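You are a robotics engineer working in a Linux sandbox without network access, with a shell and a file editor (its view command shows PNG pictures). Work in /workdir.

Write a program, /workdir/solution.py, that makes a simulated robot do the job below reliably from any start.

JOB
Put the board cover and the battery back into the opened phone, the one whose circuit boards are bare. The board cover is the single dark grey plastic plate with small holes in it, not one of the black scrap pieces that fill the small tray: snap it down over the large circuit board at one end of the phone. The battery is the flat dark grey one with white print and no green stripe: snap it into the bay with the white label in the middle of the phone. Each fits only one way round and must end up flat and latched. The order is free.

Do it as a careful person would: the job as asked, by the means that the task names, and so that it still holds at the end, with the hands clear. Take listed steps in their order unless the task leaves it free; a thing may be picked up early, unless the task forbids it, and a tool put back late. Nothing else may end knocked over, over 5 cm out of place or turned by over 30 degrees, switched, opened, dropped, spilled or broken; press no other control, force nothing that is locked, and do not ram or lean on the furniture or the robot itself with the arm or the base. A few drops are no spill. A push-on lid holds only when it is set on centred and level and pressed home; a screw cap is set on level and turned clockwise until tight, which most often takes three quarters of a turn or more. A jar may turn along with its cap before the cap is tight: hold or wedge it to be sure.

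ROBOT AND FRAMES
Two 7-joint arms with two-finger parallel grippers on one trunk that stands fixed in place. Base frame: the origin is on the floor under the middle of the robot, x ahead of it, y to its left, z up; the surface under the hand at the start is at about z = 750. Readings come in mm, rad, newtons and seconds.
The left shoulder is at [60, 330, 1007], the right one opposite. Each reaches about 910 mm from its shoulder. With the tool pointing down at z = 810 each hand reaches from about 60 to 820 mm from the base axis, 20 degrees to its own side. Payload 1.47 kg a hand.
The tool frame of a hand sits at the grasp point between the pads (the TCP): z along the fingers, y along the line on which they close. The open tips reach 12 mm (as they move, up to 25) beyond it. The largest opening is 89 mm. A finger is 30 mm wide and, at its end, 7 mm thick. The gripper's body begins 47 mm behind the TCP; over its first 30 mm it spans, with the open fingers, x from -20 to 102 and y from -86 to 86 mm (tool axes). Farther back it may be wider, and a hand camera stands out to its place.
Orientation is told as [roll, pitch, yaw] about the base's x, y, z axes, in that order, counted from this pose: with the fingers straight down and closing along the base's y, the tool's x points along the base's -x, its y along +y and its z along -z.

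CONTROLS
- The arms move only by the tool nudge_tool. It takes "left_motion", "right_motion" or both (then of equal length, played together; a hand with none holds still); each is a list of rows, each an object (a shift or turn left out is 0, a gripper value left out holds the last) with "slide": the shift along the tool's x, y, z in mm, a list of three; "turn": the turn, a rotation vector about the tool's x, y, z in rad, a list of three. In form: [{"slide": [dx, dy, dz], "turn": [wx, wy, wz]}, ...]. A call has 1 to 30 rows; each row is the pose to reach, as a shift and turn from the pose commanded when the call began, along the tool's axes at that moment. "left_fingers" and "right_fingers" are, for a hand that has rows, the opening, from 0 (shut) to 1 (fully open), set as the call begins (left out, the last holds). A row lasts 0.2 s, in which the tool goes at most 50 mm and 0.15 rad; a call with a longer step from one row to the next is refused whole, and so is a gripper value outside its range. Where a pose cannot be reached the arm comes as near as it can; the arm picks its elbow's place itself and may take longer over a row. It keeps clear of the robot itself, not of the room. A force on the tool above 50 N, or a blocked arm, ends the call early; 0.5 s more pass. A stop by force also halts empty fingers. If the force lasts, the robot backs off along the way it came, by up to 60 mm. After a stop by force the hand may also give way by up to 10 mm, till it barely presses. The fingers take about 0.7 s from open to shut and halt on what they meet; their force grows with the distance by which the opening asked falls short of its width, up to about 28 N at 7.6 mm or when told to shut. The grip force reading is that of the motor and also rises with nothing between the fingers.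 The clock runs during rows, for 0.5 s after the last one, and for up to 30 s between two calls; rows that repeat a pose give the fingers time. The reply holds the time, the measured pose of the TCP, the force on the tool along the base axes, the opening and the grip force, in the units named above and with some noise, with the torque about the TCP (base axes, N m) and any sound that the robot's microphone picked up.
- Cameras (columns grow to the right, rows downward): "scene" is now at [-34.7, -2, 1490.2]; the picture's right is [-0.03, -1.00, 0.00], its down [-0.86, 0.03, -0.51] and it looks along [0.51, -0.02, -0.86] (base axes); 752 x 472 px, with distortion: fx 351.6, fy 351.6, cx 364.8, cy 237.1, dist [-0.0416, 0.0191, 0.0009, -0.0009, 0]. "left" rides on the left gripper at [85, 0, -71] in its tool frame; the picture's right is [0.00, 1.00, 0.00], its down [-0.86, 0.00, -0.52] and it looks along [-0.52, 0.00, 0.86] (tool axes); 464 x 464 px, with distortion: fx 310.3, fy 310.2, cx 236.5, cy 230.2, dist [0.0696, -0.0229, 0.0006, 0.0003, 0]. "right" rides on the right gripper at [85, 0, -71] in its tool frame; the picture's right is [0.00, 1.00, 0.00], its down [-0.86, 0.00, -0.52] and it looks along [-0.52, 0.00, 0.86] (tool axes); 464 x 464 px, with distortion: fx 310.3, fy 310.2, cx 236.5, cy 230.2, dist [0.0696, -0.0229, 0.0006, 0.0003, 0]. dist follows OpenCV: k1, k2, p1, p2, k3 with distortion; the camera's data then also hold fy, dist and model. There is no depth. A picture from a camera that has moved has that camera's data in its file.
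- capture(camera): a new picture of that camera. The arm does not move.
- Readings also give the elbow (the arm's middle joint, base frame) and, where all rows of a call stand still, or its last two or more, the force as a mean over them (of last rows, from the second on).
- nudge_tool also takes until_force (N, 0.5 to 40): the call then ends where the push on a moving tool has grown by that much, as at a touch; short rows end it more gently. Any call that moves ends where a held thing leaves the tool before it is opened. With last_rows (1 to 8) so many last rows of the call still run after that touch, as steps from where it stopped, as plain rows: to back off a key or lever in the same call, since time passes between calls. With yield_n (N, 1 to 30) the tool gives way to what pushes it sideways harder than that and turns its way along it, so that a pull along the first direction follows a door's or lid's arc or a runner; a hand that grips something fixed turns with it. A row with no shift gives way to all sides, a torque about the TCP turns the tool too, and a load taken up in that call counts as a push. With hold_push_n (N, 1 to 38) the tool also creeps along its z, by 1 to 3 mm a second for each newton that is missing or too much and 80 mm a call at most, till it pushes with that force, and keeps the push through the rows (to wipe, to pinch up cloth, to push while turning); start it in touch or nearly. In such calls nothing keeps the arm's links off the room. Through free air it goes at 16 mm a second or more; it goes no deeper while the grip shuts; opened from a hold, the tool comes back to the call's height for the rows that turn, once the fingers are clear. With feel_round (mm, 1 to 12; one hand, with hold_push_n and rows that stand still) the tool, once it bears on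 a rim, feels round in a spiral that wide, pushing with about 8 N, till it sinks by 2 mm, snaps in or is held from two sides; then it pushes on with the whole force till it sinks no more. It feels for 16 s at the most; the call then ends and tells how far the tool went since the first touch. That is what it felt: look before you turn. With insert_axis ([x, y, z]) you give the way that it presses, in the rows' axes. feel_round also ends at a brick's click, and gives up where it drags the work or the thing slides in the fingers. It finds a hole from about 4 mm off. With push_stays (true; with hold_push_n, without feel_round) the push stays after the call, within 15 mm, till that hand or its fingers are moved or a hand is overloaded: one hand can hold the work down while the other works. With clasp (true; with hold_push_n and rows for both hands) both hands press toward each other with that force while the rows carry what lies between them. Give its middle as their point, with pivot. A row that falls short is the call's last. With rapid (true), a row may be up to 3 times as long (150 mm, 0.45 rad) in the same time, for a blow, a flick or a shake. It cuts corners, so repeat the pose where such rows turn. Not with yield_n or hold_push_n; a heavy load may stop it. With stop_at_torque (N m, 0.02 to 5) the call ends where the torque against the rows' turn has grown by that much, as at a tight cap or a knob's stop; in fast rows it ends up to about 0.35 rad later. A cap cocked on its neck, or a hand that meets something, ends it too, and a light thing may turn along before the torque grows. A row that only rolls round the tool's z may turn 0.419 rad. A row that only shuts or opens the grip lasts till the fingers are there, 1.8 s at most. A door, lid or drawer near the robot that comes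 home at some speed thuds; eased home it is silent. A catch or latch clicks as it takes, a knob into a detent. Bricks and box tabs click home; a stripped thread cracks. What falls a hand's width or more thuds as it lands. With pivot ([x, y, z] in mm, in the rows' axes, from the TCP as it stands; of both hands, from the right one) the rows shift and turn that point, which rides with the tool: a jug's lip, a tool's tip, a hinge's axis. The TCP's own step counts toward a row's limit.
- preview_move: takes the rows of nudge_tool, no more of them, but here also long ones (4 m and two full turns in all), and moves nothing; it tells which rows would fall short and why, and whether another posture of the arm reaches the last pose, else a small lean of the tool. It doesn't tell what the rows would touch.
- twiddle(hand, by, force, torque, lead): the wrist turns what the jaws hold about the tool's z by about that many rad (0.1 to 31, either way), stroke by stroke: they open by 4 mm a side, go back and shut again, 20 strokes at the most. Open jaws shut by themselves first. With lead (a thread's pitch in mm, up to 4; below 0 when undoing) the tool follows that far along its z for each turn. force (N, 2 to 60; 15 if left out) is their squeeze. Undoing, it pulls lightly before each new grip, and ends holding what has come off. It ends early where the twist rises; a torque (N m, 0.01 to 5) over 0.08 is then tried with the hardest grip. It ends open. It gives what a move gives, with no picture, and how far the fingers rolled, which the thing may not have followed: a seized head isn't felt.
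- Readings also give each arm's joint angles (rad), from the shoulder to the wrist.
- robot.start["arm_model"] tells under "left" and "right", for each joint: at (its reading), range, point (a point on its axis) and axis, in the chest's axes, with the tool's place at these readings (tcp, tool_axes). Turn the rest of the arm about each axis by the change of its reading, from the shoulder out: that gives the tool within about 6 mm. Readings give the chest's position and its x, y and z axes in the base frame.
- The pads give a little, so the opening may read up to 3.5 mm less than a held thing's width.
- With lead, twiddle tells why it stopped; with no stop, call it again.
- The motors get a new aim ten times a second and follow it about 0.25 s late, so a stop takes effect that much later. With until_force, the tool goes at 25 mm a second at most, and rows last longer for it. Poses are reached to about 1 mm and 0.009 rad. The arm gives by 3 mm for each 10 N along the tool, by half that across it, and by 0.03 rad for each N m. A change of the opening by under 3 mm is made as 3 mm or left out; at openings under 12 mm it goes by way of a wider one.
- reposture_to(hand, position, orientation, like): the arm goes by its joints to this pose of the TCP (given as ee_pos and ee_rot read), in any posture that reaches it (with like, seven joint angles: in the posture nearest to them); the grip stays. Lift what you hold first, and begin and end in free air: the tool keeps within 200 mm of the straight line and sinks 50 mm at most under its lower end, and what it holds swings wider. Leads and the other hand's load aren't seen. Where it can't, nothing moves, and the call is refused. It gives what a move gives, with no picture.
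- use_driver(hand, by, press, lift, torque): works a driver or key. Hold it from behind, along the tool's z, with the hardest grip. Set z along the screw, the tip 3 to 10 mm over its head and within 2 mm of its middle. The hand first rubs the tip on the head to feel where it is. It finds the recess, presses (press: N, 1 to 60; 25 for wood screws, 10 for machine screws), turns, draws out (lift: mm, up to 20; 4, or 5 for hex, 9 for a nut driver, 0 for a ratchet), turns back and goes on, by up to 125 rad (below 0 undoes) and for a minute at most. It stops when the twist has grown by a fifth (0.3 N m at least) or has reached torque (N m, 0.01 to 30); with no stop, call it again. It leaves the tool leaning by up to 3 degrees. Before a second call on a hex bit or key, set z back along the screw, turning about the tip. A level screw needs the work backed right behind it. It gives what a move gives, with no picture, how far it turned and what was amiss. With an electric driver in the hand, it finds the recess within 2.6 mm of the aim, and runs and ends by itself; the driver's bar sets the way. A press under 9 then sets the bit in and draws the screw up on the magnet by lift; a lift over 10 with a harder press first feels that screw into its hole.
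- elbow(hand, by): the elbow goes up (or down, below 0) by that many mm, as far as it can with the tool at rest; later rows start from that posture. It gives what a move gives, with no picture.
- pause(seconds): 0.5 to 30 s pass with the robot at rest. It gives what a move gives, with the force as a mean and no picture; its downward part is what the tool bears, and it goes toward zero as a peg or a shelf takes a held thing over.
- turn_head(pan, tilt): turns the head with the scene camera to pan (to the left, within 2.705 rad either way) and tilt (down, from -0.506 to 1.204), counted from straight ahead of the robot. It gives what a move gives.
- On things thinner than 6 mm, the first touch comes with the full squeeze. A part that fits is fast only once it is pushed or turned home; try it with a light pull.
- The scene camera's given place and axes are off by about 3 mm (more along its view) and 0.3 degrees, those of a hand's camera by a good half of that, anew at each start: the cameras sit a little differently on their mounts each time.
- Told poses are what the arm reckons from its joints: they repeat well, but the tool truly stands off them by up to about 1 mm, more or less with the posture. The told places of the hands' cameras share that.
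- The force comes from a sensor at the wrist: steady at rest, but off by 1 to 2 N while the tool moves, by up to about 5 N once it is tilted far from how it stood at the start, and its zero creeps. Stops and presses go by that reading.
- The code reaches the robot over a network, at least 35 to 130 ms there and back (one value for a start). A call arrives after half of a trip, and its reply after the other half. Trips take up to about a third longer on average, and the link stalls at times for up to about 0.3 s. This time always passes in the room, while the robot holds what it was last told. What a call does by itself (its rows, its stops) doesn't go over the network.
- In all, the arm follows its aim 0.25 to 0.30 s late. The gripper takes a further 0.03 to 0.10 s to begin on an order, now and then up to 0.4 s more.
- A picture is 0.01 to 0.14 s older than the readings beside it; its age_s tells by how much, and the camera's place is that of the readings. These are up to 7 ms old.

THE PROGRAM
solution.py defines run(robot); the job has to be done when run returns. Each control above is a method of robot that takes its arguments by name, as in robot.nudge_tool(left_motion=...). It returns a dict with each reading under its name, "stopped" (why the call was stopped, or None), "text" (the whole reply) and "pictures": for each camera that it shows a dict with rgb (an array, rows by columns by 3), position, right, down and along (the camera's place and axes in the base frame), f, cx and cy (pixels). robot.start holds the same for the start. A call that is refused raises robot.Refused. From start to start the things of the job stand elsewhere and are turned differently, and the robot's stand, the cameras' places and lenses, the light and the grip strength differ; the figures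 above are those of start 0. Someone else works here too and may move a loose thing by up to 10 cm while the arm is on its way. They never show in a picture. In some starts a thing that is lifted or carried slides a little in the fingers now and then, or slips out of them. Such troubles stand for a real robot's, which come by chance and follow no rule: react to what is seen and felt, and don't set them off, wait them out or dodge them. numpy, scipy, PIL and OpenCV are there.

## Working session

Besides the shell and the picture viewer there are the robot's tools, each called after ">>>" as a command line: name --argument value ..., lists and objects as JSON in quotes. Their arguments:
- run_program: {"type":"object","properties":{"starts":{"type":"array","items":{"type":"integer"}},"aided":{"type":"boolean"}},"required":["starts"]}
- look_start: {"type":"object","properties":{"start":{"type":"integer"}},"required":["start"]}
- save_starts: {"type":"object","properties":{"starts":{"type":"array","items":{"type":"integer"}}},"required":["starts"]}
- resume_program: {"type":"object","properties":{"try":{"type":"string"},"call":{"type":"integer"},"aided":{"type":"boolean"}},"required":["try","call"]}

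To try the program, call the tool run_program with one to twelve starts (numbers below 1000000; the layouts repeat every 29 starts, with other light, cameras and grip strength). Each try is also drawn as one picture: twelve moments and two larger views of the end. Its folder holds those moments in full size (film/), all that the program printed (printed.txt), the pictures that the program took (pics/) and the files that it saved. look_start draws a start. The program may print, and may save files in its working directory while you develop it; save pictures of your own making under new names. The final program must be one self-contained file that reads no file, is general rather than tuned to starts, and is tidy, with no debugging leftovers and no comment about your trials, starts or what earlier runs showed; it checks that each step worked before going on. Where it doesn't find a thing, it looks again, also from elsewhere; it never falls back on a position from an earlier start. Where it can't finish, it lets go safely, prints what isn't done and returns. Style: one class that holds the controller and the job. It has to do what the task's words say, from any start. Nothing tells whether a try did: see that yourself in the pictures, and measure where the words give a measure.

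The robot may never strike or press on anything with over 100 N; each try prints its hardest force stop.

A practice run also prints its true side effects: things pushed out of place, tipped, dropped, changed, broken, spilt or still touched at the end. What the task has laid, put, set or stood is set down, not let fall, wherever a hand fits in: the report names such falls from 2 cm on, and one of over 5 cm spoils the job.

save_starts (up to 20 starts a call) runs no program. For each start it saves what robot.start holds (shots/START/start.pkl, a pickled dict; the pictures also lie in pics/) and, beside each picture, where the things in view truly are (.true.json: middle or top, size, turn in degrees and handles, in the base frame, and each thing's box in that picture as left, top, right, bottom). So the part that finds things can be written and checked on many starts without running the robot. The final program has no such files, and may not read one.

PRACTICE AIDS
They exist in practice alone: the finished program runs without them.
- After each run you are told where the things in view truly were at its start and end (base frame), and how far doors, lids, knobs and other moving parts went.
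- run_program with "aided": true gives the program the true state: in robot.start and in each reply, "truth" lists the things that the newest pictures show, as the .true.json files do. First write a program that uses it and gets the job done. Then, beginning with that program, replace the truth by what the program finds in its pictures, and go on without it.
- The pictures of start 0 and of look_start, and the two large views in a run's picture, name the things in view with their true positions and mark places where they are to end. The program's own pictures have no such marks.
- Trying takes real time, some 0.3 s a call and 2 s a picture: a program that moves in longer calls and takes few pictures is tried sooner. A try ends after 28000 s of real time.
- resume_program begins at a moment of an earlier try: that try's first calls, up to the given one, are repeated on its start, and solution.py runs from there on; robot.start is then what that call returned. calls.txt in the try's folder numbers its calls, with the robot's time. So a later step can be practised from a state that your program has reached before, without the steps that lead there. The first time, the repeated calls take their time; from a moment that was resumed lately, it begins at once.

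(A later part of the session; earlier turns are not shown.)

```bash
cd /workdir && ls && cat vis.py
```

```text
ba.py
ctl0.py
dev.py
job.py
lib0.py
log.py
mk.sh
pics
runs
shots
show.py
solution.py
start0
v
vis.py
vis_old.py
"""Snaps the board cover and the battery back into the opened phone.

Lengths are in mm, poses are 4 x 4 matrices in the base frame. A thing's own frame lies in the middle of
its foot; in the assembled phone all three frames point the same way, x toward the small circuit board.
"""
import cv2
import numpy as np
from numpy.linalg import inv, norm
from scipy.ndimage import gaussian_filter1d, map_coordinates
from scipy.spatial.transform import Rotation


def frame(xyz=(0, 0, 0), turn=(0, 0, 0)):
    """Pose from a place and a rotation vector."""
    pose = np.eye(4)
    pose[:3, :3] = Rotation.from_rotvec(turn).as_matrix()
    pose[:3, 3] = xyz
    return pose


def spin(yaw):
    return frame(turn=(0, 0, yaw))


def apply(pose, points):
    return points @ pose[:3, :3].T + pose[:3, 3]


def yaw_of(pose):
    return np.arctan2(-pose[0, 1], pose[1, 1])


# What the things look like. An edge is a row: x, y, z, normal x, normal y, foot z, kind. The normal points
# to the brighter side. An outline that faces the camera shows at its foot, or is unusable if that is NaN.
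# Relief is matt on glossy, so its brighter side changes with the light.
OUTLINE, PRINT, RELIEF = range(3)


def line(start, end, z, kind=PRINT, foot=None):
    """Straight edge, brighter to its right."""
    span = np.subtract(end, start)
    count = round(norm(span) / 1.5)
    normal = span[::-1] * [1, -1] / (norm(span) + 1e-9)
    rows = [[*(start + span * (k + 0.5) / count), z, *normal, z if foot is None else foot, kind] for k in range(count)]
    return np.reshape(rows, (-1, 7))


def patch(x0, x1, y0, y1, z, radius=0.0, kind=PRINT, foot=None):
    """Edges of a rounded rectangle: a dark body if they are its outline, else a bright mark."""
    corners = np.array([(x1, y1), (x0, y1), (x0, y0), (x1, y0)]) - radius * np.array([(1, 1), (-1, 1), (-1, -1), (1, -1)])
    count = int(np.ceil(radius * 1.2))
    rows = []
    for side, outward in enumerate(np.array([(0, 1), (-1, 0), (0, -1), (1, 0)])):
        for angle in (side + (np.arange(count) + 0.5) / max(count, 1)) * np.pi / 2:
            normal = np.array([np.cos(angle), np.sin(angle)])
            rows.append([*(corners[side] + radius * normal), z, *normal, z if foot is None else foot, kind])
        rows += list(line(corners[side] + radius * outward, corners[(side + 1) % 4] + radius * outward, z, kind, foot))
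    return np.array(rows) * (1 if kind == OUTLINE else [1, 1, 1, -1, -1, 1, 1])


def disc(x, y, radius, z, kind=PRINT):
    return patch(x - radius, x + radius, y - radius, y + radius, z, radius, kind)


def cover_edges():
    """Round corners at -x and two notches at +x; only the ribs reach down to the foot."""
    rounded = patch(-23.8, 99, -35, 35, 3.5, 7.15, OUTLINE, 1.15)
    square = patch(-99, 23.8, -35, 35, 3.5, 0, OUTLINE, 1.15)
    rows = np.vstack([rounded[rounded[:, 0] < 0], square[square[:, 0] > 0]])
    x, y = rows[:, 0], rows[:, 1]
    rows[(abs(y) > 34.9) & (x > -12), 5] = 0.0
    rows[(x < -23.7) & (abs(y) < 19), 5] = 0.5
    rows[(x > 23.7) & ((abs(y - 12) < 4.3) | (abs(y + 11.6) < 5.2)), 0] = 22.1
    return np.vstack([rows, disc(-9.8, 0, 3.7, 3.85, RELIEF), disc(0.2, 0, 3.7, 3.85, RELIEF),
                      disc(-4.8, 0, 10.7, 3.5) * [1, 1, 1, -1, -1, 1, 1], disc(-4.8, 0, 9.9, 3.5),
                      patch(4.35, 9.65, 1.3, 13.8, 3.35, 2.6, RELIEF), patch(4.75, 10.05, -23.7, -12.2, 3.35, 2.6, RELIEF),
                      patch(3.3, 13.9, 19.15, 21.8, 3.5, 0, RELIEF), disc(12.2, 15.9, 1.45, 3.35, RELIEF)])


def with_cover(phone, cover):
    """The phone as it looks once the cover hides its large circuit board."""
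    own, added = phone["edges"], cover["edges"].copy()
    added = added[added[:, 0] < 22]
    added[:, :3] += cover["seat"]
    added[:, 5] = np.where(added[:, 6] == OUTLINE, np.nan, added[:, 2])
    return dict(phone, edges=np.vstack([own[own[:, 0] > -23], added]))


def marks_of(thing):
    """The thing without its outline, which misleads against a dark ground."""
    return dict(thing, edges=thing["edges"][thing["edges"][:, 6] != OUTLINE])


PHONE = dict(name="phone", size=(142, 72, 5.05), edges=np.vstack([
    patch(-71, 71, -36, 36, 5.05, 10, OUTLINE, np.nan), patch(-3.2, 31, -16.2, 16, 3.2),
    patch(55.5, 61.25, -3.25, 7.9, 5), patch(62.1, 64.8, -14.95, -13.65, 5), patch(62.05, 64.85, -18.05, -16.65, 5),
    disc(66, 22, 1.7, 5), disc(66, -22, 1.7, 5), disc(55.1, 30.8, 1.7, 5), disc(55, -30.85, 1.65, 5),
    line((51.7, -22), (51.7, 26), 5.05), patch(-45, -33, 28.3, 30.3, 5), disc(-27, 0, 2.1, 5),
    disc(-27, 30.85, 2, 5), patch(-49, -38.8, 1.9, 11.8, 6.1), line((-51.45, -28), (-51.45, -6), 6.1),
    line((-50.45, 20), (-50.45, 13), 6.1)]))
COVER = dict(name="board cover", size=(47.6, 70, 3.5), seat=(-46.75, 0, 5.05), grips=(1, 3, 0, 2), tips=-0.4, lead=0.0,
             edges=cover_edges())
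BATTERY = dict(name="battery", size=(73, 64, 4.6), seat=(13.5, 0, 3.2), grips=(0, 2), tips=1.0, lead=0.8, edges=np.vstack([
    patch(-36.5, 36.5, -32, 32, 4.6, 0, OUTLINE, 0), patch(-34.65, -31.15, 17.1, 29.1, 4.65),
    patch(17.2, 26.55, 15.1, 24.5, 4.6, 2), patch(-29, -10.05, 21.3, 26, 4.6), line((32.5, -8), (32.5, 14), 4.6),
    line((34, -27.6), (-34, -27.6), 4.55, RELIEF)]))


def project(picture, points):
    axes = np.array([picture["right"], picture["down"], picture["along"]])
    x, y, depth = np.moveaxis((points - picture["position"]) @ axes.T, -1, 0)
    depth = np.maximum(depth, 0.5 * np.hypot(x, y) + 1e-6)
    x, y = x / depth, y / depth
    k1, k2, p1, p2, k3 = picture["dist"]
    r2 = x * x + y * y
    gain = 1 + r2 * (k1 + r2 * (k2 + r2 * k3))
    u = x * gain + 2 * p1 * x * y + p2 * (r2 + 2 * x * x)
    v = y * gain + p1 * (r2 + 2 * y * y) + 2 * p2 * x * y
    return np.stack([picture["f"] * u + picture["cx"], picture["fy"] * v + picture["cy"]], -1)


def light(picture):
    return ((picture["rgb"] / 255.0) ** 2.2 @ [0.3, 0.59, 0.11]).astype(np.float32)


def in_sight(picture, points, boxes):
    """Which points are in the picture and behind none of the boxes (pose, low corner, high corner)."""
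    pixels = project(picture, points)
    height, width = picture["rgb"].shape[:2]
    seen = ((pixels > 3) & (pixels < [width - 4, height - 4])).all(-1)
    for pose, low, high in boxes:
        eye = apply(inv(pose), np.array(picture["position"]))
        ray = apply(inv(pose), points) - eye + 1e-9
        a, b = (low - eye) / ray, (high - eye) / ray
        enter, leave = np.minimum(a, b).max(-1), np.maximum(a, b).min(-1)
        seen &= (enter > leave) | (enter > 1) | (leave < 0)
    return seen


def edge_points(edges, eye):
    """Where the edges show from the eye, in the thing's frame, and which of them are usable from there."""
    facing = ((eye[:2] - edges[:, :2]) * edges[:, 3:5]).sum(1) > 0
    heights = np.where(facing, edges[:, 5], edges[:, 2])
    return np.c_[edges[:, :2], np.nan_to_num(heights, nan=2.0)], ~np.isnan(heights)


def candidates(picture, thing, guess, reach, turn, cell, boxes, count):
    """Poses within reach and turn of the guess where the picture's slopes, seen from above, match the edges."""
    edges, top = thing["edges"], thing["size"][2]
    radius = np.hypot(*thing["size"][:2]) / 2
    half = int((radius + 6) / cell)
    xs, ys = (cell * np.arange(-int(r / cell) - half, int(r / cell) + half + 1) for r in reach)
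    grid = np.stack(np.meshgrid(xs, ys, top, indexing="ij"), -1)[:, :, 0]
    pixels = project(picture, apply(guess, grid)).astype(np.float32)
    above = np.log(cv2.remap(cv2.GaussianBlur(light(picture), (0, 0), 0.6), pixels, None, cv2.INTER_LINEAR) + 0.01)
    dx, dy = np.gradient(cv2.GaussianBlur(above, (0, 0), 0.8))
    seen = cv2.erode(in_sight(picture, apply(guess, grid), boxes).astype(np.uint8), np.ones((3, 3)))
    strength, angle = seen * np.hypot(dx, dy) / (np.hypot(dx, dy) + 0.08), np.arctan2(dy, dx)
    slopes = np.stack([strength * wave(k * angle) for k in (1, 2) for wave in (np.cos, np.sin)], -1).astype(np.float32)
    eye = apply(inv(guess), np.array(picture["position"]))
    found = []
    for yaw in np.linspace(-turn, turn, 2 * int(np.ceil(turn * radius / (2 * cell))) + 1):
        points = apply(spin(yaw), edge_points(edges, apply(spin(-yaw), eye))[0])
        points = eye + (points - eye) * (top - eye[2]) / (points[:, 2:] - eye[2])
        cells = np.clip(np.round(points[:, :2] / cell).astype(int) + half, 0, 2 * half)
        heading = np.arctan2(edges[:, 4], edges[:, 3]) + yaw
        stencil = np.zeros((2 * half + 1, 2 * half + 1, 4), np.float32)
        np.add.at(stencil, tuple(cells.T), np.stack([((edges[:, 6] == RELIEF) == (k == 2)) * wave(k * heading)
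                                                     for k in (1, 2) for wave in (np.cos, np.sin)], -1))
        _, best, _, (column, row) = cv2.minMaxLoc(cv2.matchTemplate(slopes, stencil, cv2.TM_CCORR))
        found.append((best, yaw, grid[row + half, column + half, :2]))
    kept = []
    for _, yaw, place in sorted(found, key=lambda item: -item[0]):
        if all(norm(place - other) > 15 or np.cos(yaw - heading) < 0.9 for heading, other in kept):
            kept.append((yaw, place))
    return [guess @ frame((*place, 0), (0, 0, yaw)) for yaw, place in kept[:count]]


def edge_offsets(image, pixels, normals, either_way, span):
    """How far along each normal the strongest step in brightness lies, and whether there is one."""
    steps = np.arange(-span - 2, span + 2.01, 0.25)
    places = pixels[:, None] + steps[:, None] * normals[:, None]
    along = normals[:, None, ::-1] * [1, -1]
    profile = np.mean([map_coordinates(image, np.moveaxis(places + k * along, -1, 0)[::-1], order=1, mode="nearest")
                       for k in (-1, 0, 1)], axis=0)
    rise = gaussian_filter1d(profile, 2.4, order=1) * 4
    rise[either_way] = abs(rise[either_way])
    before, here, after = rise[:, 7:-9], rise[:, 8:-8], rise[:, 9:-7]
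    contrast = np.where((here >= before) & (here > after), here / (profile[:, 8:-8] + 0.004), 0)
    best = np.arange(len(pixels)), contrast.argmax(1)
    bend = np.minimum(before[best] - 2 * here[best] + after[best], -1e-12)
    sharp = contrast[best] > 0.04
    return np.where(sharp, steps[8:-8][best[1]] + 0.125 * (before[best] - after[best]) / bend, 0), sharp


def fit(picture, thing, guess, slack, boxes, spans=(3, 2, 1.25, 1.25)):
    """Lays the thing's edges on those of the picture; slack is how far its pose may be from the guess.

    Gives the pose, the number of marks in sight and the shares of outline and marks that match.
    """
    edges, image, change = thing["edges"], light(picture), np.zeros(6)
    stiffness = np.diag(1 / np.square(slack))

    def moved(by):
        return guess @ frame(by[:3], by[3:])

    for span in spans:
        points, usable = edge_points(edges, apply(inv(moved(change)), np.array(picture["position"])))
        pixels = project(picture, apply(moved(change), points))
        tangents = project(picture, apply(moved(change), points + edges[:, [4, 3, 2]] * [-0.1, 0.1, 0])) - pixels
        normals = tangents[:, ::-1] * [-1, 1] / norm(tangents, axis=1, keepdims=True)
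        seen = usable & in_sight(picture, apply(moved(change), points), boxes)
        offsets, sharp = edge_offsets(image, pixels, normals, edges[:, 6] == RELIEF, span)
        slopes = np.stack([((project(picture, apply(moved(change + 1e-4 * axis), points)) - pixels) * normals).sum(1)
                           for axis in np.eye(6)], 1) / 1e-4
        step = np.zeros(6)
        for scale in np.geomspace(span / 1.5, span / 5, 8):
            weights = (seen & sharp) / (1 + ((offsets - slopes @ step) / scale) ** 2) ** 2 / (2 * scale) ** 2
            step = np.linalg.solve(slopes.T @ (slopes * weights[:, None]) + stiffness,
                                   slopes.T @ (weights * offsets) - stiffness @ change)
        change = change + step
    good, mark = seen & sharp & (abs(offsets - slopes @ step) < 0.6), edges[:, 6] != OUTLINE
    return dict(pose=moved(change), seen=(seen & mark).sum(), outline=(good & ~mark).sum() / max((seen & ~mark).sum(), 1),
                marks=(good & mark).sum() / max((seen & mark).sum(), 1), dbg=(pixels, seen, good, offsets - slopes @ step))


def refine(picture, thing, guess, slack, boxes, reach=(5, 5), turn=0.06):
    """The fit from the best match close to the guess."""
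    return fit(picture, thing, candidates(picture, thing, guess, reach, turn, 0.6, boxes, 1)[0], slack, boxes)
```

```bash
cd /workdir && cat job.py && cat log.py mk.sh
```

```text
TABLE = 750.0
WORK_AREA = frame((590, 0, TABLE)), (190, 280)          # middle and half sides of the area that is searched
DOWN = np.diag([-1.0, 1.0, -1.0, 1.0])                  # the tool's axes with the fingers straight down
AIM_STEP = np.array([1.03] * 3 + [0.0087] * 3)          # the arm's aim changes in such steps
OPEN, PLAY = 89.0, 5.0                                  # widest opening; gap between an open finger and a part
LOOK, CARRY, HOVER = 65.0, 18.0, 11.0                   # over the table: the empty tool; a held part's foot
LATCH = 1.4                                             # a part that is not yet latched rests this much higher
FLAT = (5, 5, 0.5, 0.004, 0.004, 0.1)                   # slack of a fit, along and about x, y and z
LOOSE = (5, 5, 3, 0.05, 0.05, 0.1)


def tip_depth(opening):
    """How far the fingertips reach beyond the TCP."""
    return np.sqrt(52 ** 2 - ((opening - 19.5) / 2) ** 2) - 26.6


def level(pose, z=None):
    """The pose without its tilt, at height z if given."""
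    return frame((*pose[:2, 3], pose[2, 3] if z is None else z), (0, 0, yaw_of(pose)))


def tilt_of(pose):
    return np.arccos(min(abs(pose[2, 2]), 1.0))


def box_of(thing, pose):
    x, y, z = thing["size"]
    return pose, np.array([-x / 2 - 1.5, -y / 2 - 1.5, 0.3]), np.array([x / 2 + 1.5, y / 2 + 1.5, z])


def score(found):
    return found["marks"] + found["outline"]


def width_of(part, grip):
    """A grip is the hand's heading against the part's, in quarter turns."""
    return part["size"][1 - grip % 2]


class PhoneRepair:
    """Works with one hand at a time. A step that fails raises RuntimeError, and the job looks and starts anew."""

    def __init__(self, robot):
        self.robot, self.state, self.hand = robot, robot.start, "left"
        self.camera_error = {}      # by hand: how much too high its camera sees things
        self.phone = PHONE
        self.places = {}            # by name: where each thing was seen last
        self.free_places = []       # where things lay at first, so that a part can be put aside there
        self.part = self.held = self.width = None       # what is in the hand, its pose there and its width
        self.snapped = False

    # Moving

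    def reading(self, name, hand=None):
        return self.state[f"{hand or self.hand}_{name}"]

    def tool(self, hand=None):
        turn = Rotation.from_euler("xyz", self.reading("ee_rot", hand)).as_rotvec()
        return frame(self.reading("ee_pos", hand), turn) @ DOWN

    def shift(self, slide=(0, 0, 0), turn=(0, 0, 0), opening=None, wait=1, until_force=None):
        """Moves the hand along the base axes; tells whether it met the force that it was to feel for."""
        stride, twist = (1, 0.02) if until_force else (20, 0.1) if self.part else (40, 0.14)
        count = int(np.ceil(max(norm(slide) / stride, norm(turn) / twist, 1)))
        for steps in np.array_split(np.arange(count), np.ceil(count / 24)):
            back = self.tool()[:3, :3].T / count
            rows = [dict(slide=list(back @ slide * k), turn=list(back @ turn * k)) for k in range(1, len(steps) + 1)]
            order = {f"{self.hand}_motion": rows + rows[-1:] * wait}
            if opening is not None:
                order[f"{self.hand}_fingers"] = opening / OPEN
            if until_force:
                order["until_force"] = until_force
            self.state = self.robot.nudge_tool(**order)
            stopped = self.state["stopped"] or ""
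            self.snapped |= "snap" in str(self.state.get("heard"))
            if self.part and ("left the tool" in stopped or self.reading("grip_width") < self.width - 6):
                name, self.places[self.part["name"]], self.part = self.part["name"], self.tool() @ self.held, None
                raise RuntimeError(f"the {name} slipped out of the fingers")
            if stopped and not until_force:
                raise RuntimeError(stopped)
            if stopped:
                return True
        return False

    def gap(self, goal):
        tool = self.tool()
        return np.r_[goal[:3, 3] - tool[:3, 3], Rotation.from_matrix(goal[:3, :3] @ tool[:3, :3].T).as_rotvec()]

    def settle(self, goal):
        """Brings the tool as near to a pose close by as the steps of its aim allow."""
        for _ in range(4):
            steps = np.round(self.gap(goal) / AIM_STEP * np.where(abs(self.gap(goal)) < AIM_STEP, 0.8, 1))
            if not steps.any():
                break
            self.shift(*np.split(steps * AIM_STEP, 2))
        if (abs(self.gap(goal)) > 2.5 * AIM_STEP).any():
            raise RuntimeError("the hand fell short of its pose")

    def turns_to(self, goals, hand):
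        """The turns, each the short or the long way round, by which a hand reaches the goals; None if it cannot."""
        tool, rows = self.tool(hand), []
        place, turned, turns = tool[:3, 3], 0.0, []
        for goal in goals:
            short = (yaw_of(goal) - yaw_of(tool) - turned + np.pi) % (2 * np.pi) - np.pi
            for turn in (short, short - np.copysign(2 * np.pi, short)):
                leg = [dict(slide=list(tool[:3, :3].T @ (place + (goal[:3, 3] - place) * k - tool[:3, 3])),
                            turn=[0, 0, -(turned + turn * k)]) for k in (1 / 3, 2 / 3, 1)]
                if max(abs(turn), abs(turned + turn)) < 6.2 and "every row is in reach" in self.robot.preview_move(
                        **{f"{hand}_motion": rows + leg})["text"]:
                    break
            else:
                return None
            rows, place, turned, turns = rows + leg, goal[:3, 3], turned + turn, turns + [turn]
        return turns

    def travel(self, goal, opening=None):
        """Rises first if the goal is higher, then goes straight there with the fingers down."""
        if goal[2, 3] > self.tool()[2, 3] + 3:
            self.shift((0, 0, min(goal[2, 3] - self.tool()[2, 3], 100)))
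        if tilt_of(self.tool()) > 0.02:
            self.shift(turn=self.gap(level(self.tool()) @ DOWN)[3:])
        turns = self.turns_to([goal], self.hand)
        if turns is None:
            raise RuntimeError(f"the {self.hand} hand cannot reach {np.round(goal[:3, 3])}")
        self.shift(goal[:3, 3] - self.tool()[:3, 3], (0, 0, turns[0]), opening, wait=2)

    def rise(self):
        self.shift((0, 0, max(TABLE + LOOK - self.tool()[2, 3], 0)))

    def park(self):
        """Takes the hand up and out to its own side."""
        self.rise()
        side = 1 if self.hand == "left" else -1
        self.travel(frame((350, 400 * side, TABLE + 250), (0, 0, 0.3 * side)) @ DOWN, OPEN)

    def use(self, hand):
        if hand != self.hand:
            self.park()
            self.hand = hand

    def hands_for(self, pose):
        """Both hands; the one at work comes first unless the place is far over on the other side."""
        other = "right" if self.hand == "left" else "left"
        across = pose[1, 3] * (1 if other == "left" else -1)
        return (other, self.hand) if across > 120 else (self.hand, other)

    # Looking

    def picture(self, camera=None):
        camera = camera or self.hand
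        picture = dict(self.robot.capture(camera=camera)["pictures"][camera])
        picture["position"] = np.array(picture["position"]) - [0, 0, self.camera_error.get(camera, 0.0)]
        return picture

    def occluders(self, thing):
        """Boxes round what may hide a thing: the fingers, the gripper and the other things."""
        half, tips = self.reading("grip_width") / 2, tip_depth(self.reading("grip_width"))
        shapes = [((-16, half - 0.5, -30), (16, half + 8, tips + 0.7)), ((-17, half, -30), (17, half + 14, tips - 7)),
                  ((-20, half - 3, -60), (20, 90, tips - 36))]
        boxes = [(self.tool() @ spin(side), np.array(low), np.array(high)) for low, high in shapes for side in (0, np.pi)]
        return boxes + [box_of(other, self.places[other["name"]]) for other in (PHONE, COVER, BATTERY)
                        if other["name"] != thing["name"] and other["name"] in self.places]

    def spot(self, picture, thing, middle, reach, slack):
        """Fits of the thing to the likeliest places round the middle, the best first."""
        boxes = self.occluders(thing)
        fits = [refine(picture, thing, guess, slack, boxes)
                for guess in candidates(picture, thing, middle, reach, np.pi, 2.0, boxes, 3)]
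        return sorted(fits, key=score, reverse=True)

    def look_at(self, pose):
        """A picture from close above a place, by whichever hand gets there."""
        self.rise()
        for hand in self.hands_for(pose):
            for yaw in (yaw_of(self.tool(hand)), 0.3 if hand == "left" else -0.3):
                goal = frame((*pose[:2, 3], TABLE + LOOK), (0, 0, yaw)) @ DOWN
                if self.turns_to([goal], hand):
                    self.use(hand)
                    self.travel(goal, OPEN)
                    return self.picture()
        return None

    def confirm(self, thing, guess):
        """Looks closely round the guess and notes where the thing is, if it is there."""
        picture = self.look_at(guess)
        if picture is None:
            return False
        is_phone, known = thing is self.phone, self.hand in self.camera_error
        for height in (0,) if is_phone else (0, 5):
            slack = LOOSE if height or not known else FLAT
            found = self.spot(picture, thing, level(guess, TABLE + height), (70, 70), slack)[0]
            if is_genuine(thing, found):
                if not known and not height:
                    self.camera_error[self.hand] = found["pose"][2, 3] - TABLE
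                self.places[thing["name"]] = found["pose"] if height else level(found["pose"], TABLE)
                return True
        return False

    def overviews(self):
        """Pictures of the work area from one place after another."""
        for x, y, hand in ((520, 0, "left"), (None, None, "left"), (480, 150, "left"), (480, -150, "right"), (620, 50, "left")):
            if x is None:
                self.park()
                self.state = self.robot.turn_head(pan=0.0, tilt=0.9)
                yield self.picture("scene")
            else:
                self.use(hand)
                self.travel(frame((x, y, TABLE + 270)) @ DOWN, OPEN)
                yield self.picture()

    def find(self, thing):
        """Looks where the thing was last, and then over the whole work area."""
        guess = self.places.pop(thing["name"], None)
        if guess is not None and self.confirm(thing, guess):
            return
        for picture in self.overviews():
            fits = self.spot(picture, thing, *WORK_AREA, LOOSE)
            if any(self.confirm(thing, found["pose"]) for found in fits[:2] if score(found) > 0.8):
                return
        raise RuntimeError(f"the {thing['name']} is nowhere to be seen")

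    def offset_of(self, part):
        """The part's pose, counted from its seat."""
        return inv(self.places["phone"] @ frame(part["seat"])) @ self.places[part["name"]]

    def sight(self, part, guess):
        """Finds the part near the guess and the phone under it in one picture; tells which of them are there."""
        picture = self.picture()
        self.places[part["name"]] = guess
        found = refine(picture, marks_of(part), guess, LOOSE, self.occluders(part), (8, 8))
        part_seen = found["marks"] > 0.6
        if part_seen:
            self.places[part["name"]] = found["pose"]
        found = refine(picture, self.phone, self.places["phone"], FLAT, self.occluders(PHONE))
        if not is_genuine(self.phone, found):
            found = self.spot(picture, self.phone, level(self.places["phone"], TABLE), (120, 120), FLAT)[0]
        if is_genuine(self.phone, found):
            self.places["phone"] = found["pose"]
        return part_seen, is_genuine(self.phone, found)

    # The job

    def room(self, part, grip):
        """How far the phone is from the open fingers of a grip."""
        side = width_of(part, grip) / 2 + PLAY
        tips = np.array([(x, sign * y, 0) for x in range(-15, 16, 5) for y in (side, side + 7) for sign in (1, -1)])
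        tips = apply(inv(self.places["phone"]) @ self.places[part["name"]] @ spin(grip * np.pi / 2), tips)
        return norm(np.maximum(abs(tips[:, :2]) - (61, 26), 0), axis=1).min() - 10

    def plan(self, part):
        """The hand and the grip to take the part with, and whether they can also set it in."""
        lying, seat = self.places[part["name"]], self.places["phone"] @ frame(part["seat"])
        raised = lying[2, 3] > TABLE + 2
        grips = sorted(range(4), key=lambda grip: (
            -min(self.room(part, grip), 5) * (not raised) // 2.5, grip not in part["grips"][:2],
            -np.cos(yaw_of(seat) + grip * np.pi / 2)))
        for margin in (12, 0):
            for grip in grips:
                hold = spin(grip * np.pi / 2) @ DOWN
                goals = [level(lying, TABLE + 22) @ hold]
                if grip in part["grips"]:
                    goals += [frame((margin * (k > 0), 0, 0)) @ level(seat, TABLE + 26) @ spin(k * margin / 100) @ hold
                              for k in (-1, 1)]
                for hand in self.hands_for(seat):
                    if self.turns_to(goals, hand):
                        return hand, grip
        raise RuntimeError(f"no hand reaches both the {part['name']} and its seat")

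    def pick(self, part, grip):
        """Takes the part by its edges, with the fingertips as low as its foot allows."""
        name, width = part["name"], width_of(part, grip)
        opening, hold = width + 2 * PLAY, spin(grip * np.pi / 2) @ DOWN
        raised = self.places[name][2, 3] > TABLE + 2

        def tips_at(height):
            return self.places[name] @ frame((0, 0, height + tip_depth(opening))) @ hold

        self.travel(level(self.places[name], TABLE + LOOK) @ hold, opening)
        self.settle(tips_at(13))
        found = refine(self.picture(), part, self.places[name], LOOSE if raised else FLAT, self.occluders(part))
        if not is_genuine(part, found):
            raise RuntimeError(f"the {name} is no longer under the hand")
        self.places[name] = found["pose"] if raised else level(found["pose"], TABLE)
        self.settle(tips_at(4))
        down = -self.places[name][:3, 2]
        touched = self.shift(down * 7, until_force=2.5)
        floor = self.gap(tips_at(0))[:3] @ down if touched else 0.0
        if floor > 2.5:
            raise RuntimeError(f"something lies under the fingers beside the {name}")
        floor = max(floor, 0.0) if raised else floor
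        self.settle(tips_at(floor + part["tips"] + tip_depth(width) - tip_depth(opening)))
        self.snapped = False
        self.shift(opening=0, wait=4)
        if abs(self.reading("grip_width") - width) > 2.5:
            self.shift(opening=opening, wait=3)
            raise RuntimeError(f"the fingers did not get hold of the {name}")
        self.part, self.width, self.held = part, width, inv(self.tool()) @ self.places[name]
        self.held[1, 3] = 0.0
        self.shift((0, 0, TABLE + CARRY - self.places[name][2, 3]))

    def tool_for(self, pose):
        """The level tool's pose that brings the held part to a pose."""
        return pose @ inv(DOWN @ level(DOWN @ self.held))

    def release(self):
        self.places[self.part["name"]], self.part = self.tool() @ self.held, None
        self.shift(opening=self.width + 2 * PLAY, wait=3)

    def set_down(self):
        self.shift((0, 0, TABLE - 6 - (self.tool() @ self.held)[2, 3]), until_force=3)
        self.release()

    def put_aside(self):
        """Lays the held part on the table, on the free place that is farthest from the other things."""
        others = [pose for name, pose in self.places.items() if name != self.part["name"]]
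        place = max(self.free_places, key=lambda place: min(norm(place - pose[:2, 3]) for pose in others))
        now = self.tool() @ self.held
        for yaw in (np.pi / 2, -np.pi / 2, yaw_of(now)):
            goal = self.tool_for(frame((*place, TABLE + CARRY), (0, 0, yaw)))
            if self.turns_to([goal], self.hand):
                self.travel(goal)
                break
        self.set_down()

    def line_up(self, part):
        """Brings the held part over its seat, correcting by eye for slips and for a phone that has moved."""
        height = CARRY
        for attempt in range(8):
            aim = level(self.places["phone"], TABLE) @ frame((part["seat"][0] + part["lead"], 0, height))
            if height == CARRY:
                self.travel(self.tool_for(aim))
            self.settle(self.tool_for(aim))
            part_seen, phone_seen = self.sight(part, self.tool() @ self.held)
            if not part_seen or tilt_of(self.places[part["name"]]) > 0.06:
                raise RuntimeError(f"the {part['name']} has shifted in the fingers")
            self.held = inv(self.tool()) @ self.places[part["name"]]
            if not phone_seen:
                raise RuntimeError("the phone is no longer under the hand")
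            offset = self.offset_of(part)
            miss, askew = norm(offset[:2, 3] - (part["lead"], 0)), abs(yaw_of(offset))
            if height == HOVER and miss < 0.6 + 0.1 * attempt and askew < 0.012:
                return
            height = HOVER if miss < 12 and askew < 0.2 else CARRY
        raise RuntimeError(f"the {part['name']} could not be lined up")

    def in_guide(self, part):
        """Whether the part lies square in its seat, latched or on its latches."""
        offset = self.offset_of(part)
        return norm(offset[:2, 3]) < 1.2 and abs(yaw_of(offset)) < 0.03 and offset[2, 3] < LATCH + 1

    def set_in(self, part):
        """Lowers the held part till it rests in its guide, and lets go."""
        for _ in range(3):
            self.line_up(part)
            self.shift((0, 0, part["seat"][2] - HOVER - 4), until_force=5)
            if all(self.sight(part, self.tool() @ self.held)) and self.in_guide(part):
                self.release()
                return
            self.shift((0, 0, CARRY - part["seat"][2] - LATCH))
        raise RuntimeError(f"the {part['name']} did not go into its guide")

    def inspect(self, part):
        """Whether the part is seen to lie in its guide."""
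        self.shift((0, 0, TABLE + LOOK - 15 - self.tool()[2, 3]), opening=None if self.reading("grip_width") > 40 else OPEN, wait=4)
        return all(self.sight(part, self.places[part["name"]])) and self.in_guide(part)

    def press(self, part, force):
        """Presses on the middle of the part with the shut fingertips."""
        top = self.places[part["name"]] @ frame((0, 0, part["size"][2] + tip_depth(0) + 4))
        self.shift(opening=0, wait=4)
        self.settle(frame(top[:3, 3], (0, 0, yaw_of(self.tool()))) @ DOWN)
        self.shift((0, 0, -10 - 0.4 * force), until_force=force)
        self.shift((0, 0, 12))

    def latch(self, part):
        """Presses harder each time until the part has snapped in and is seen to lie flat in its seat."""
        for force in (16, 22, 28):
            if not self.inspect(part):
                raise RuntimeError(f"the {part['name']} is not in its guide")
            if self.snapped and self.offset_of(part)[2, 3] < LATCH / 2:
                return
            self.press(part, force)
        if not (self.inspect(part) and (self.snapped or self.offset_of(part)[2, 3] < LATCH / 3)):
            raise RuntimeError(f"the {part['name']} does not latch")

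    def install(self, part):
        """Tells whether the part is latched in the phone."""
        for _ in range(8):
            try:
                if self.part:
                    self.put_aside()
                for thing in (self.phone, part):
                    first = thing["name"] not in self.places
                    self.find(thing)
                    if first:
                        self.free_places.append(self.places[thing["name"]][:2, 3])
                if not self.in_guide(part):
                    hand, grip = self.plan(part)
                    self.use(hand)
                    if hand not in self.camera_error:
                        self.find(self.phone)
                    self.pick(part, grip)
                    if grip not in part["grips"]:
                        continue
                    self.set_in(part)
                self.latch(part)
                return True
            except (RuntimeError, self.robot.Refused) as trouble:
                print(f"Setback: {trouble}")
        return False

    def run(self):
        self.hand = "right"
        self.use("left")
        for part in (COVER, BATTERY):
            if not self.install(part):
                print(f"Not done: the {part['name']} is not latched in the phone.")
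                if self.part:
                    self.set_down()
                continue
            print(f"The {part['name']} is latched in the phone.")
            if part is COVER:
                self.phone = with_cover(PHONE, COVER)
                del self.places[COVER["name"]]
        self.park()


def is_genuine(thing, found):
    return found["seen"] >= 40 and (found["marks"] > 0.62 or thing["name"] == COVER["name"] and found["outline"] > 0.85)


def run(robot):
    PhoneRepair(robot).run()


# ---- development logging ----
import builtins as _b
def print(*a):
    with open('log.txt', 'a') as f: _b.print(*a, file=f)
    if str(a[0]).startswith(('Setback', 'Not done', 'The ')): _b.print(*a)
np.set_printoptions(suppress=True)
def _show(p):
    return f"{np.round(p[:3,3],2).tolist()} {np.round(Rotation.from_matrix(p[:3,:3]).as_euler('xyz',degrees=True),2).tolist()}"
_refine = refine
def refine(picture, thing, *a, **k):
    r = _refine(picture, thing, *a, **k)
    print(f"      fit {thing['name'][-7:]} {_show(r['pose'])} seen {r['seen']} o {r['outline']:.2f} m {r['marks']:.2f}")
    return r
def _wrap(name, after=None):
    f = getattr(PhoneRepair, name)
    def g(self, *a, **k):
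        if after is None:
            print(f"[{self.state['clock']:.0f}] {name}", *[x['name'] if isinstance(x, dict) and 'name' in x else x for x in a if isinstance(x, (dict, int, float, str)) and not (isinstance(x, dict) and 'rgb' in x)])
        r = f(self, *a, **k)
        if after: after(self, r, *a, **k)
        return r
    setattr(PhoneRepair, name, g)
for _n in ('find', 'confirm', 'pick', 'set_in', 'line_up', 'release', 'put_aside', 'latch', 'press', 'park', 'inspect'): _wrap(_n)
_wrap('shift', lambda s, r, *a, **k: print('    mv', s.hand[0], s.reading('ee_pos'), s.reading('ee_rot'), 'Fz', s.reading('force')[2], 'w', s.reading('grip_width'), (s.state['stopped'] or '')[:70] if not r else f"touch {k.get('until_force')}", s.state.get('heard') or ''))
_wrap('plan', lambda s, r, part: print('  plan', r, 'room', [round(s.room(part, g), 1) for g in (0, 1)], 'cam', s.camera_error))
_wrap('sight', lambda s, r, part, g: print('  sight', part['name'][-7:], [bool(x) for x in r], 'offset', _show(s.offset_of(part)), 'held', _show(DOWN @ inv(s.tool()) @ s.places[part['name']]) if s.part else ''))
_wrap('picture', lambda s, r, *a: print('    picture', *a, np.round(r['position'], 1).tolist()))
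#!/bin/sh
cd /workdir && cat vis.py job.py "$@" > solution.py && python -c "import solution"
```

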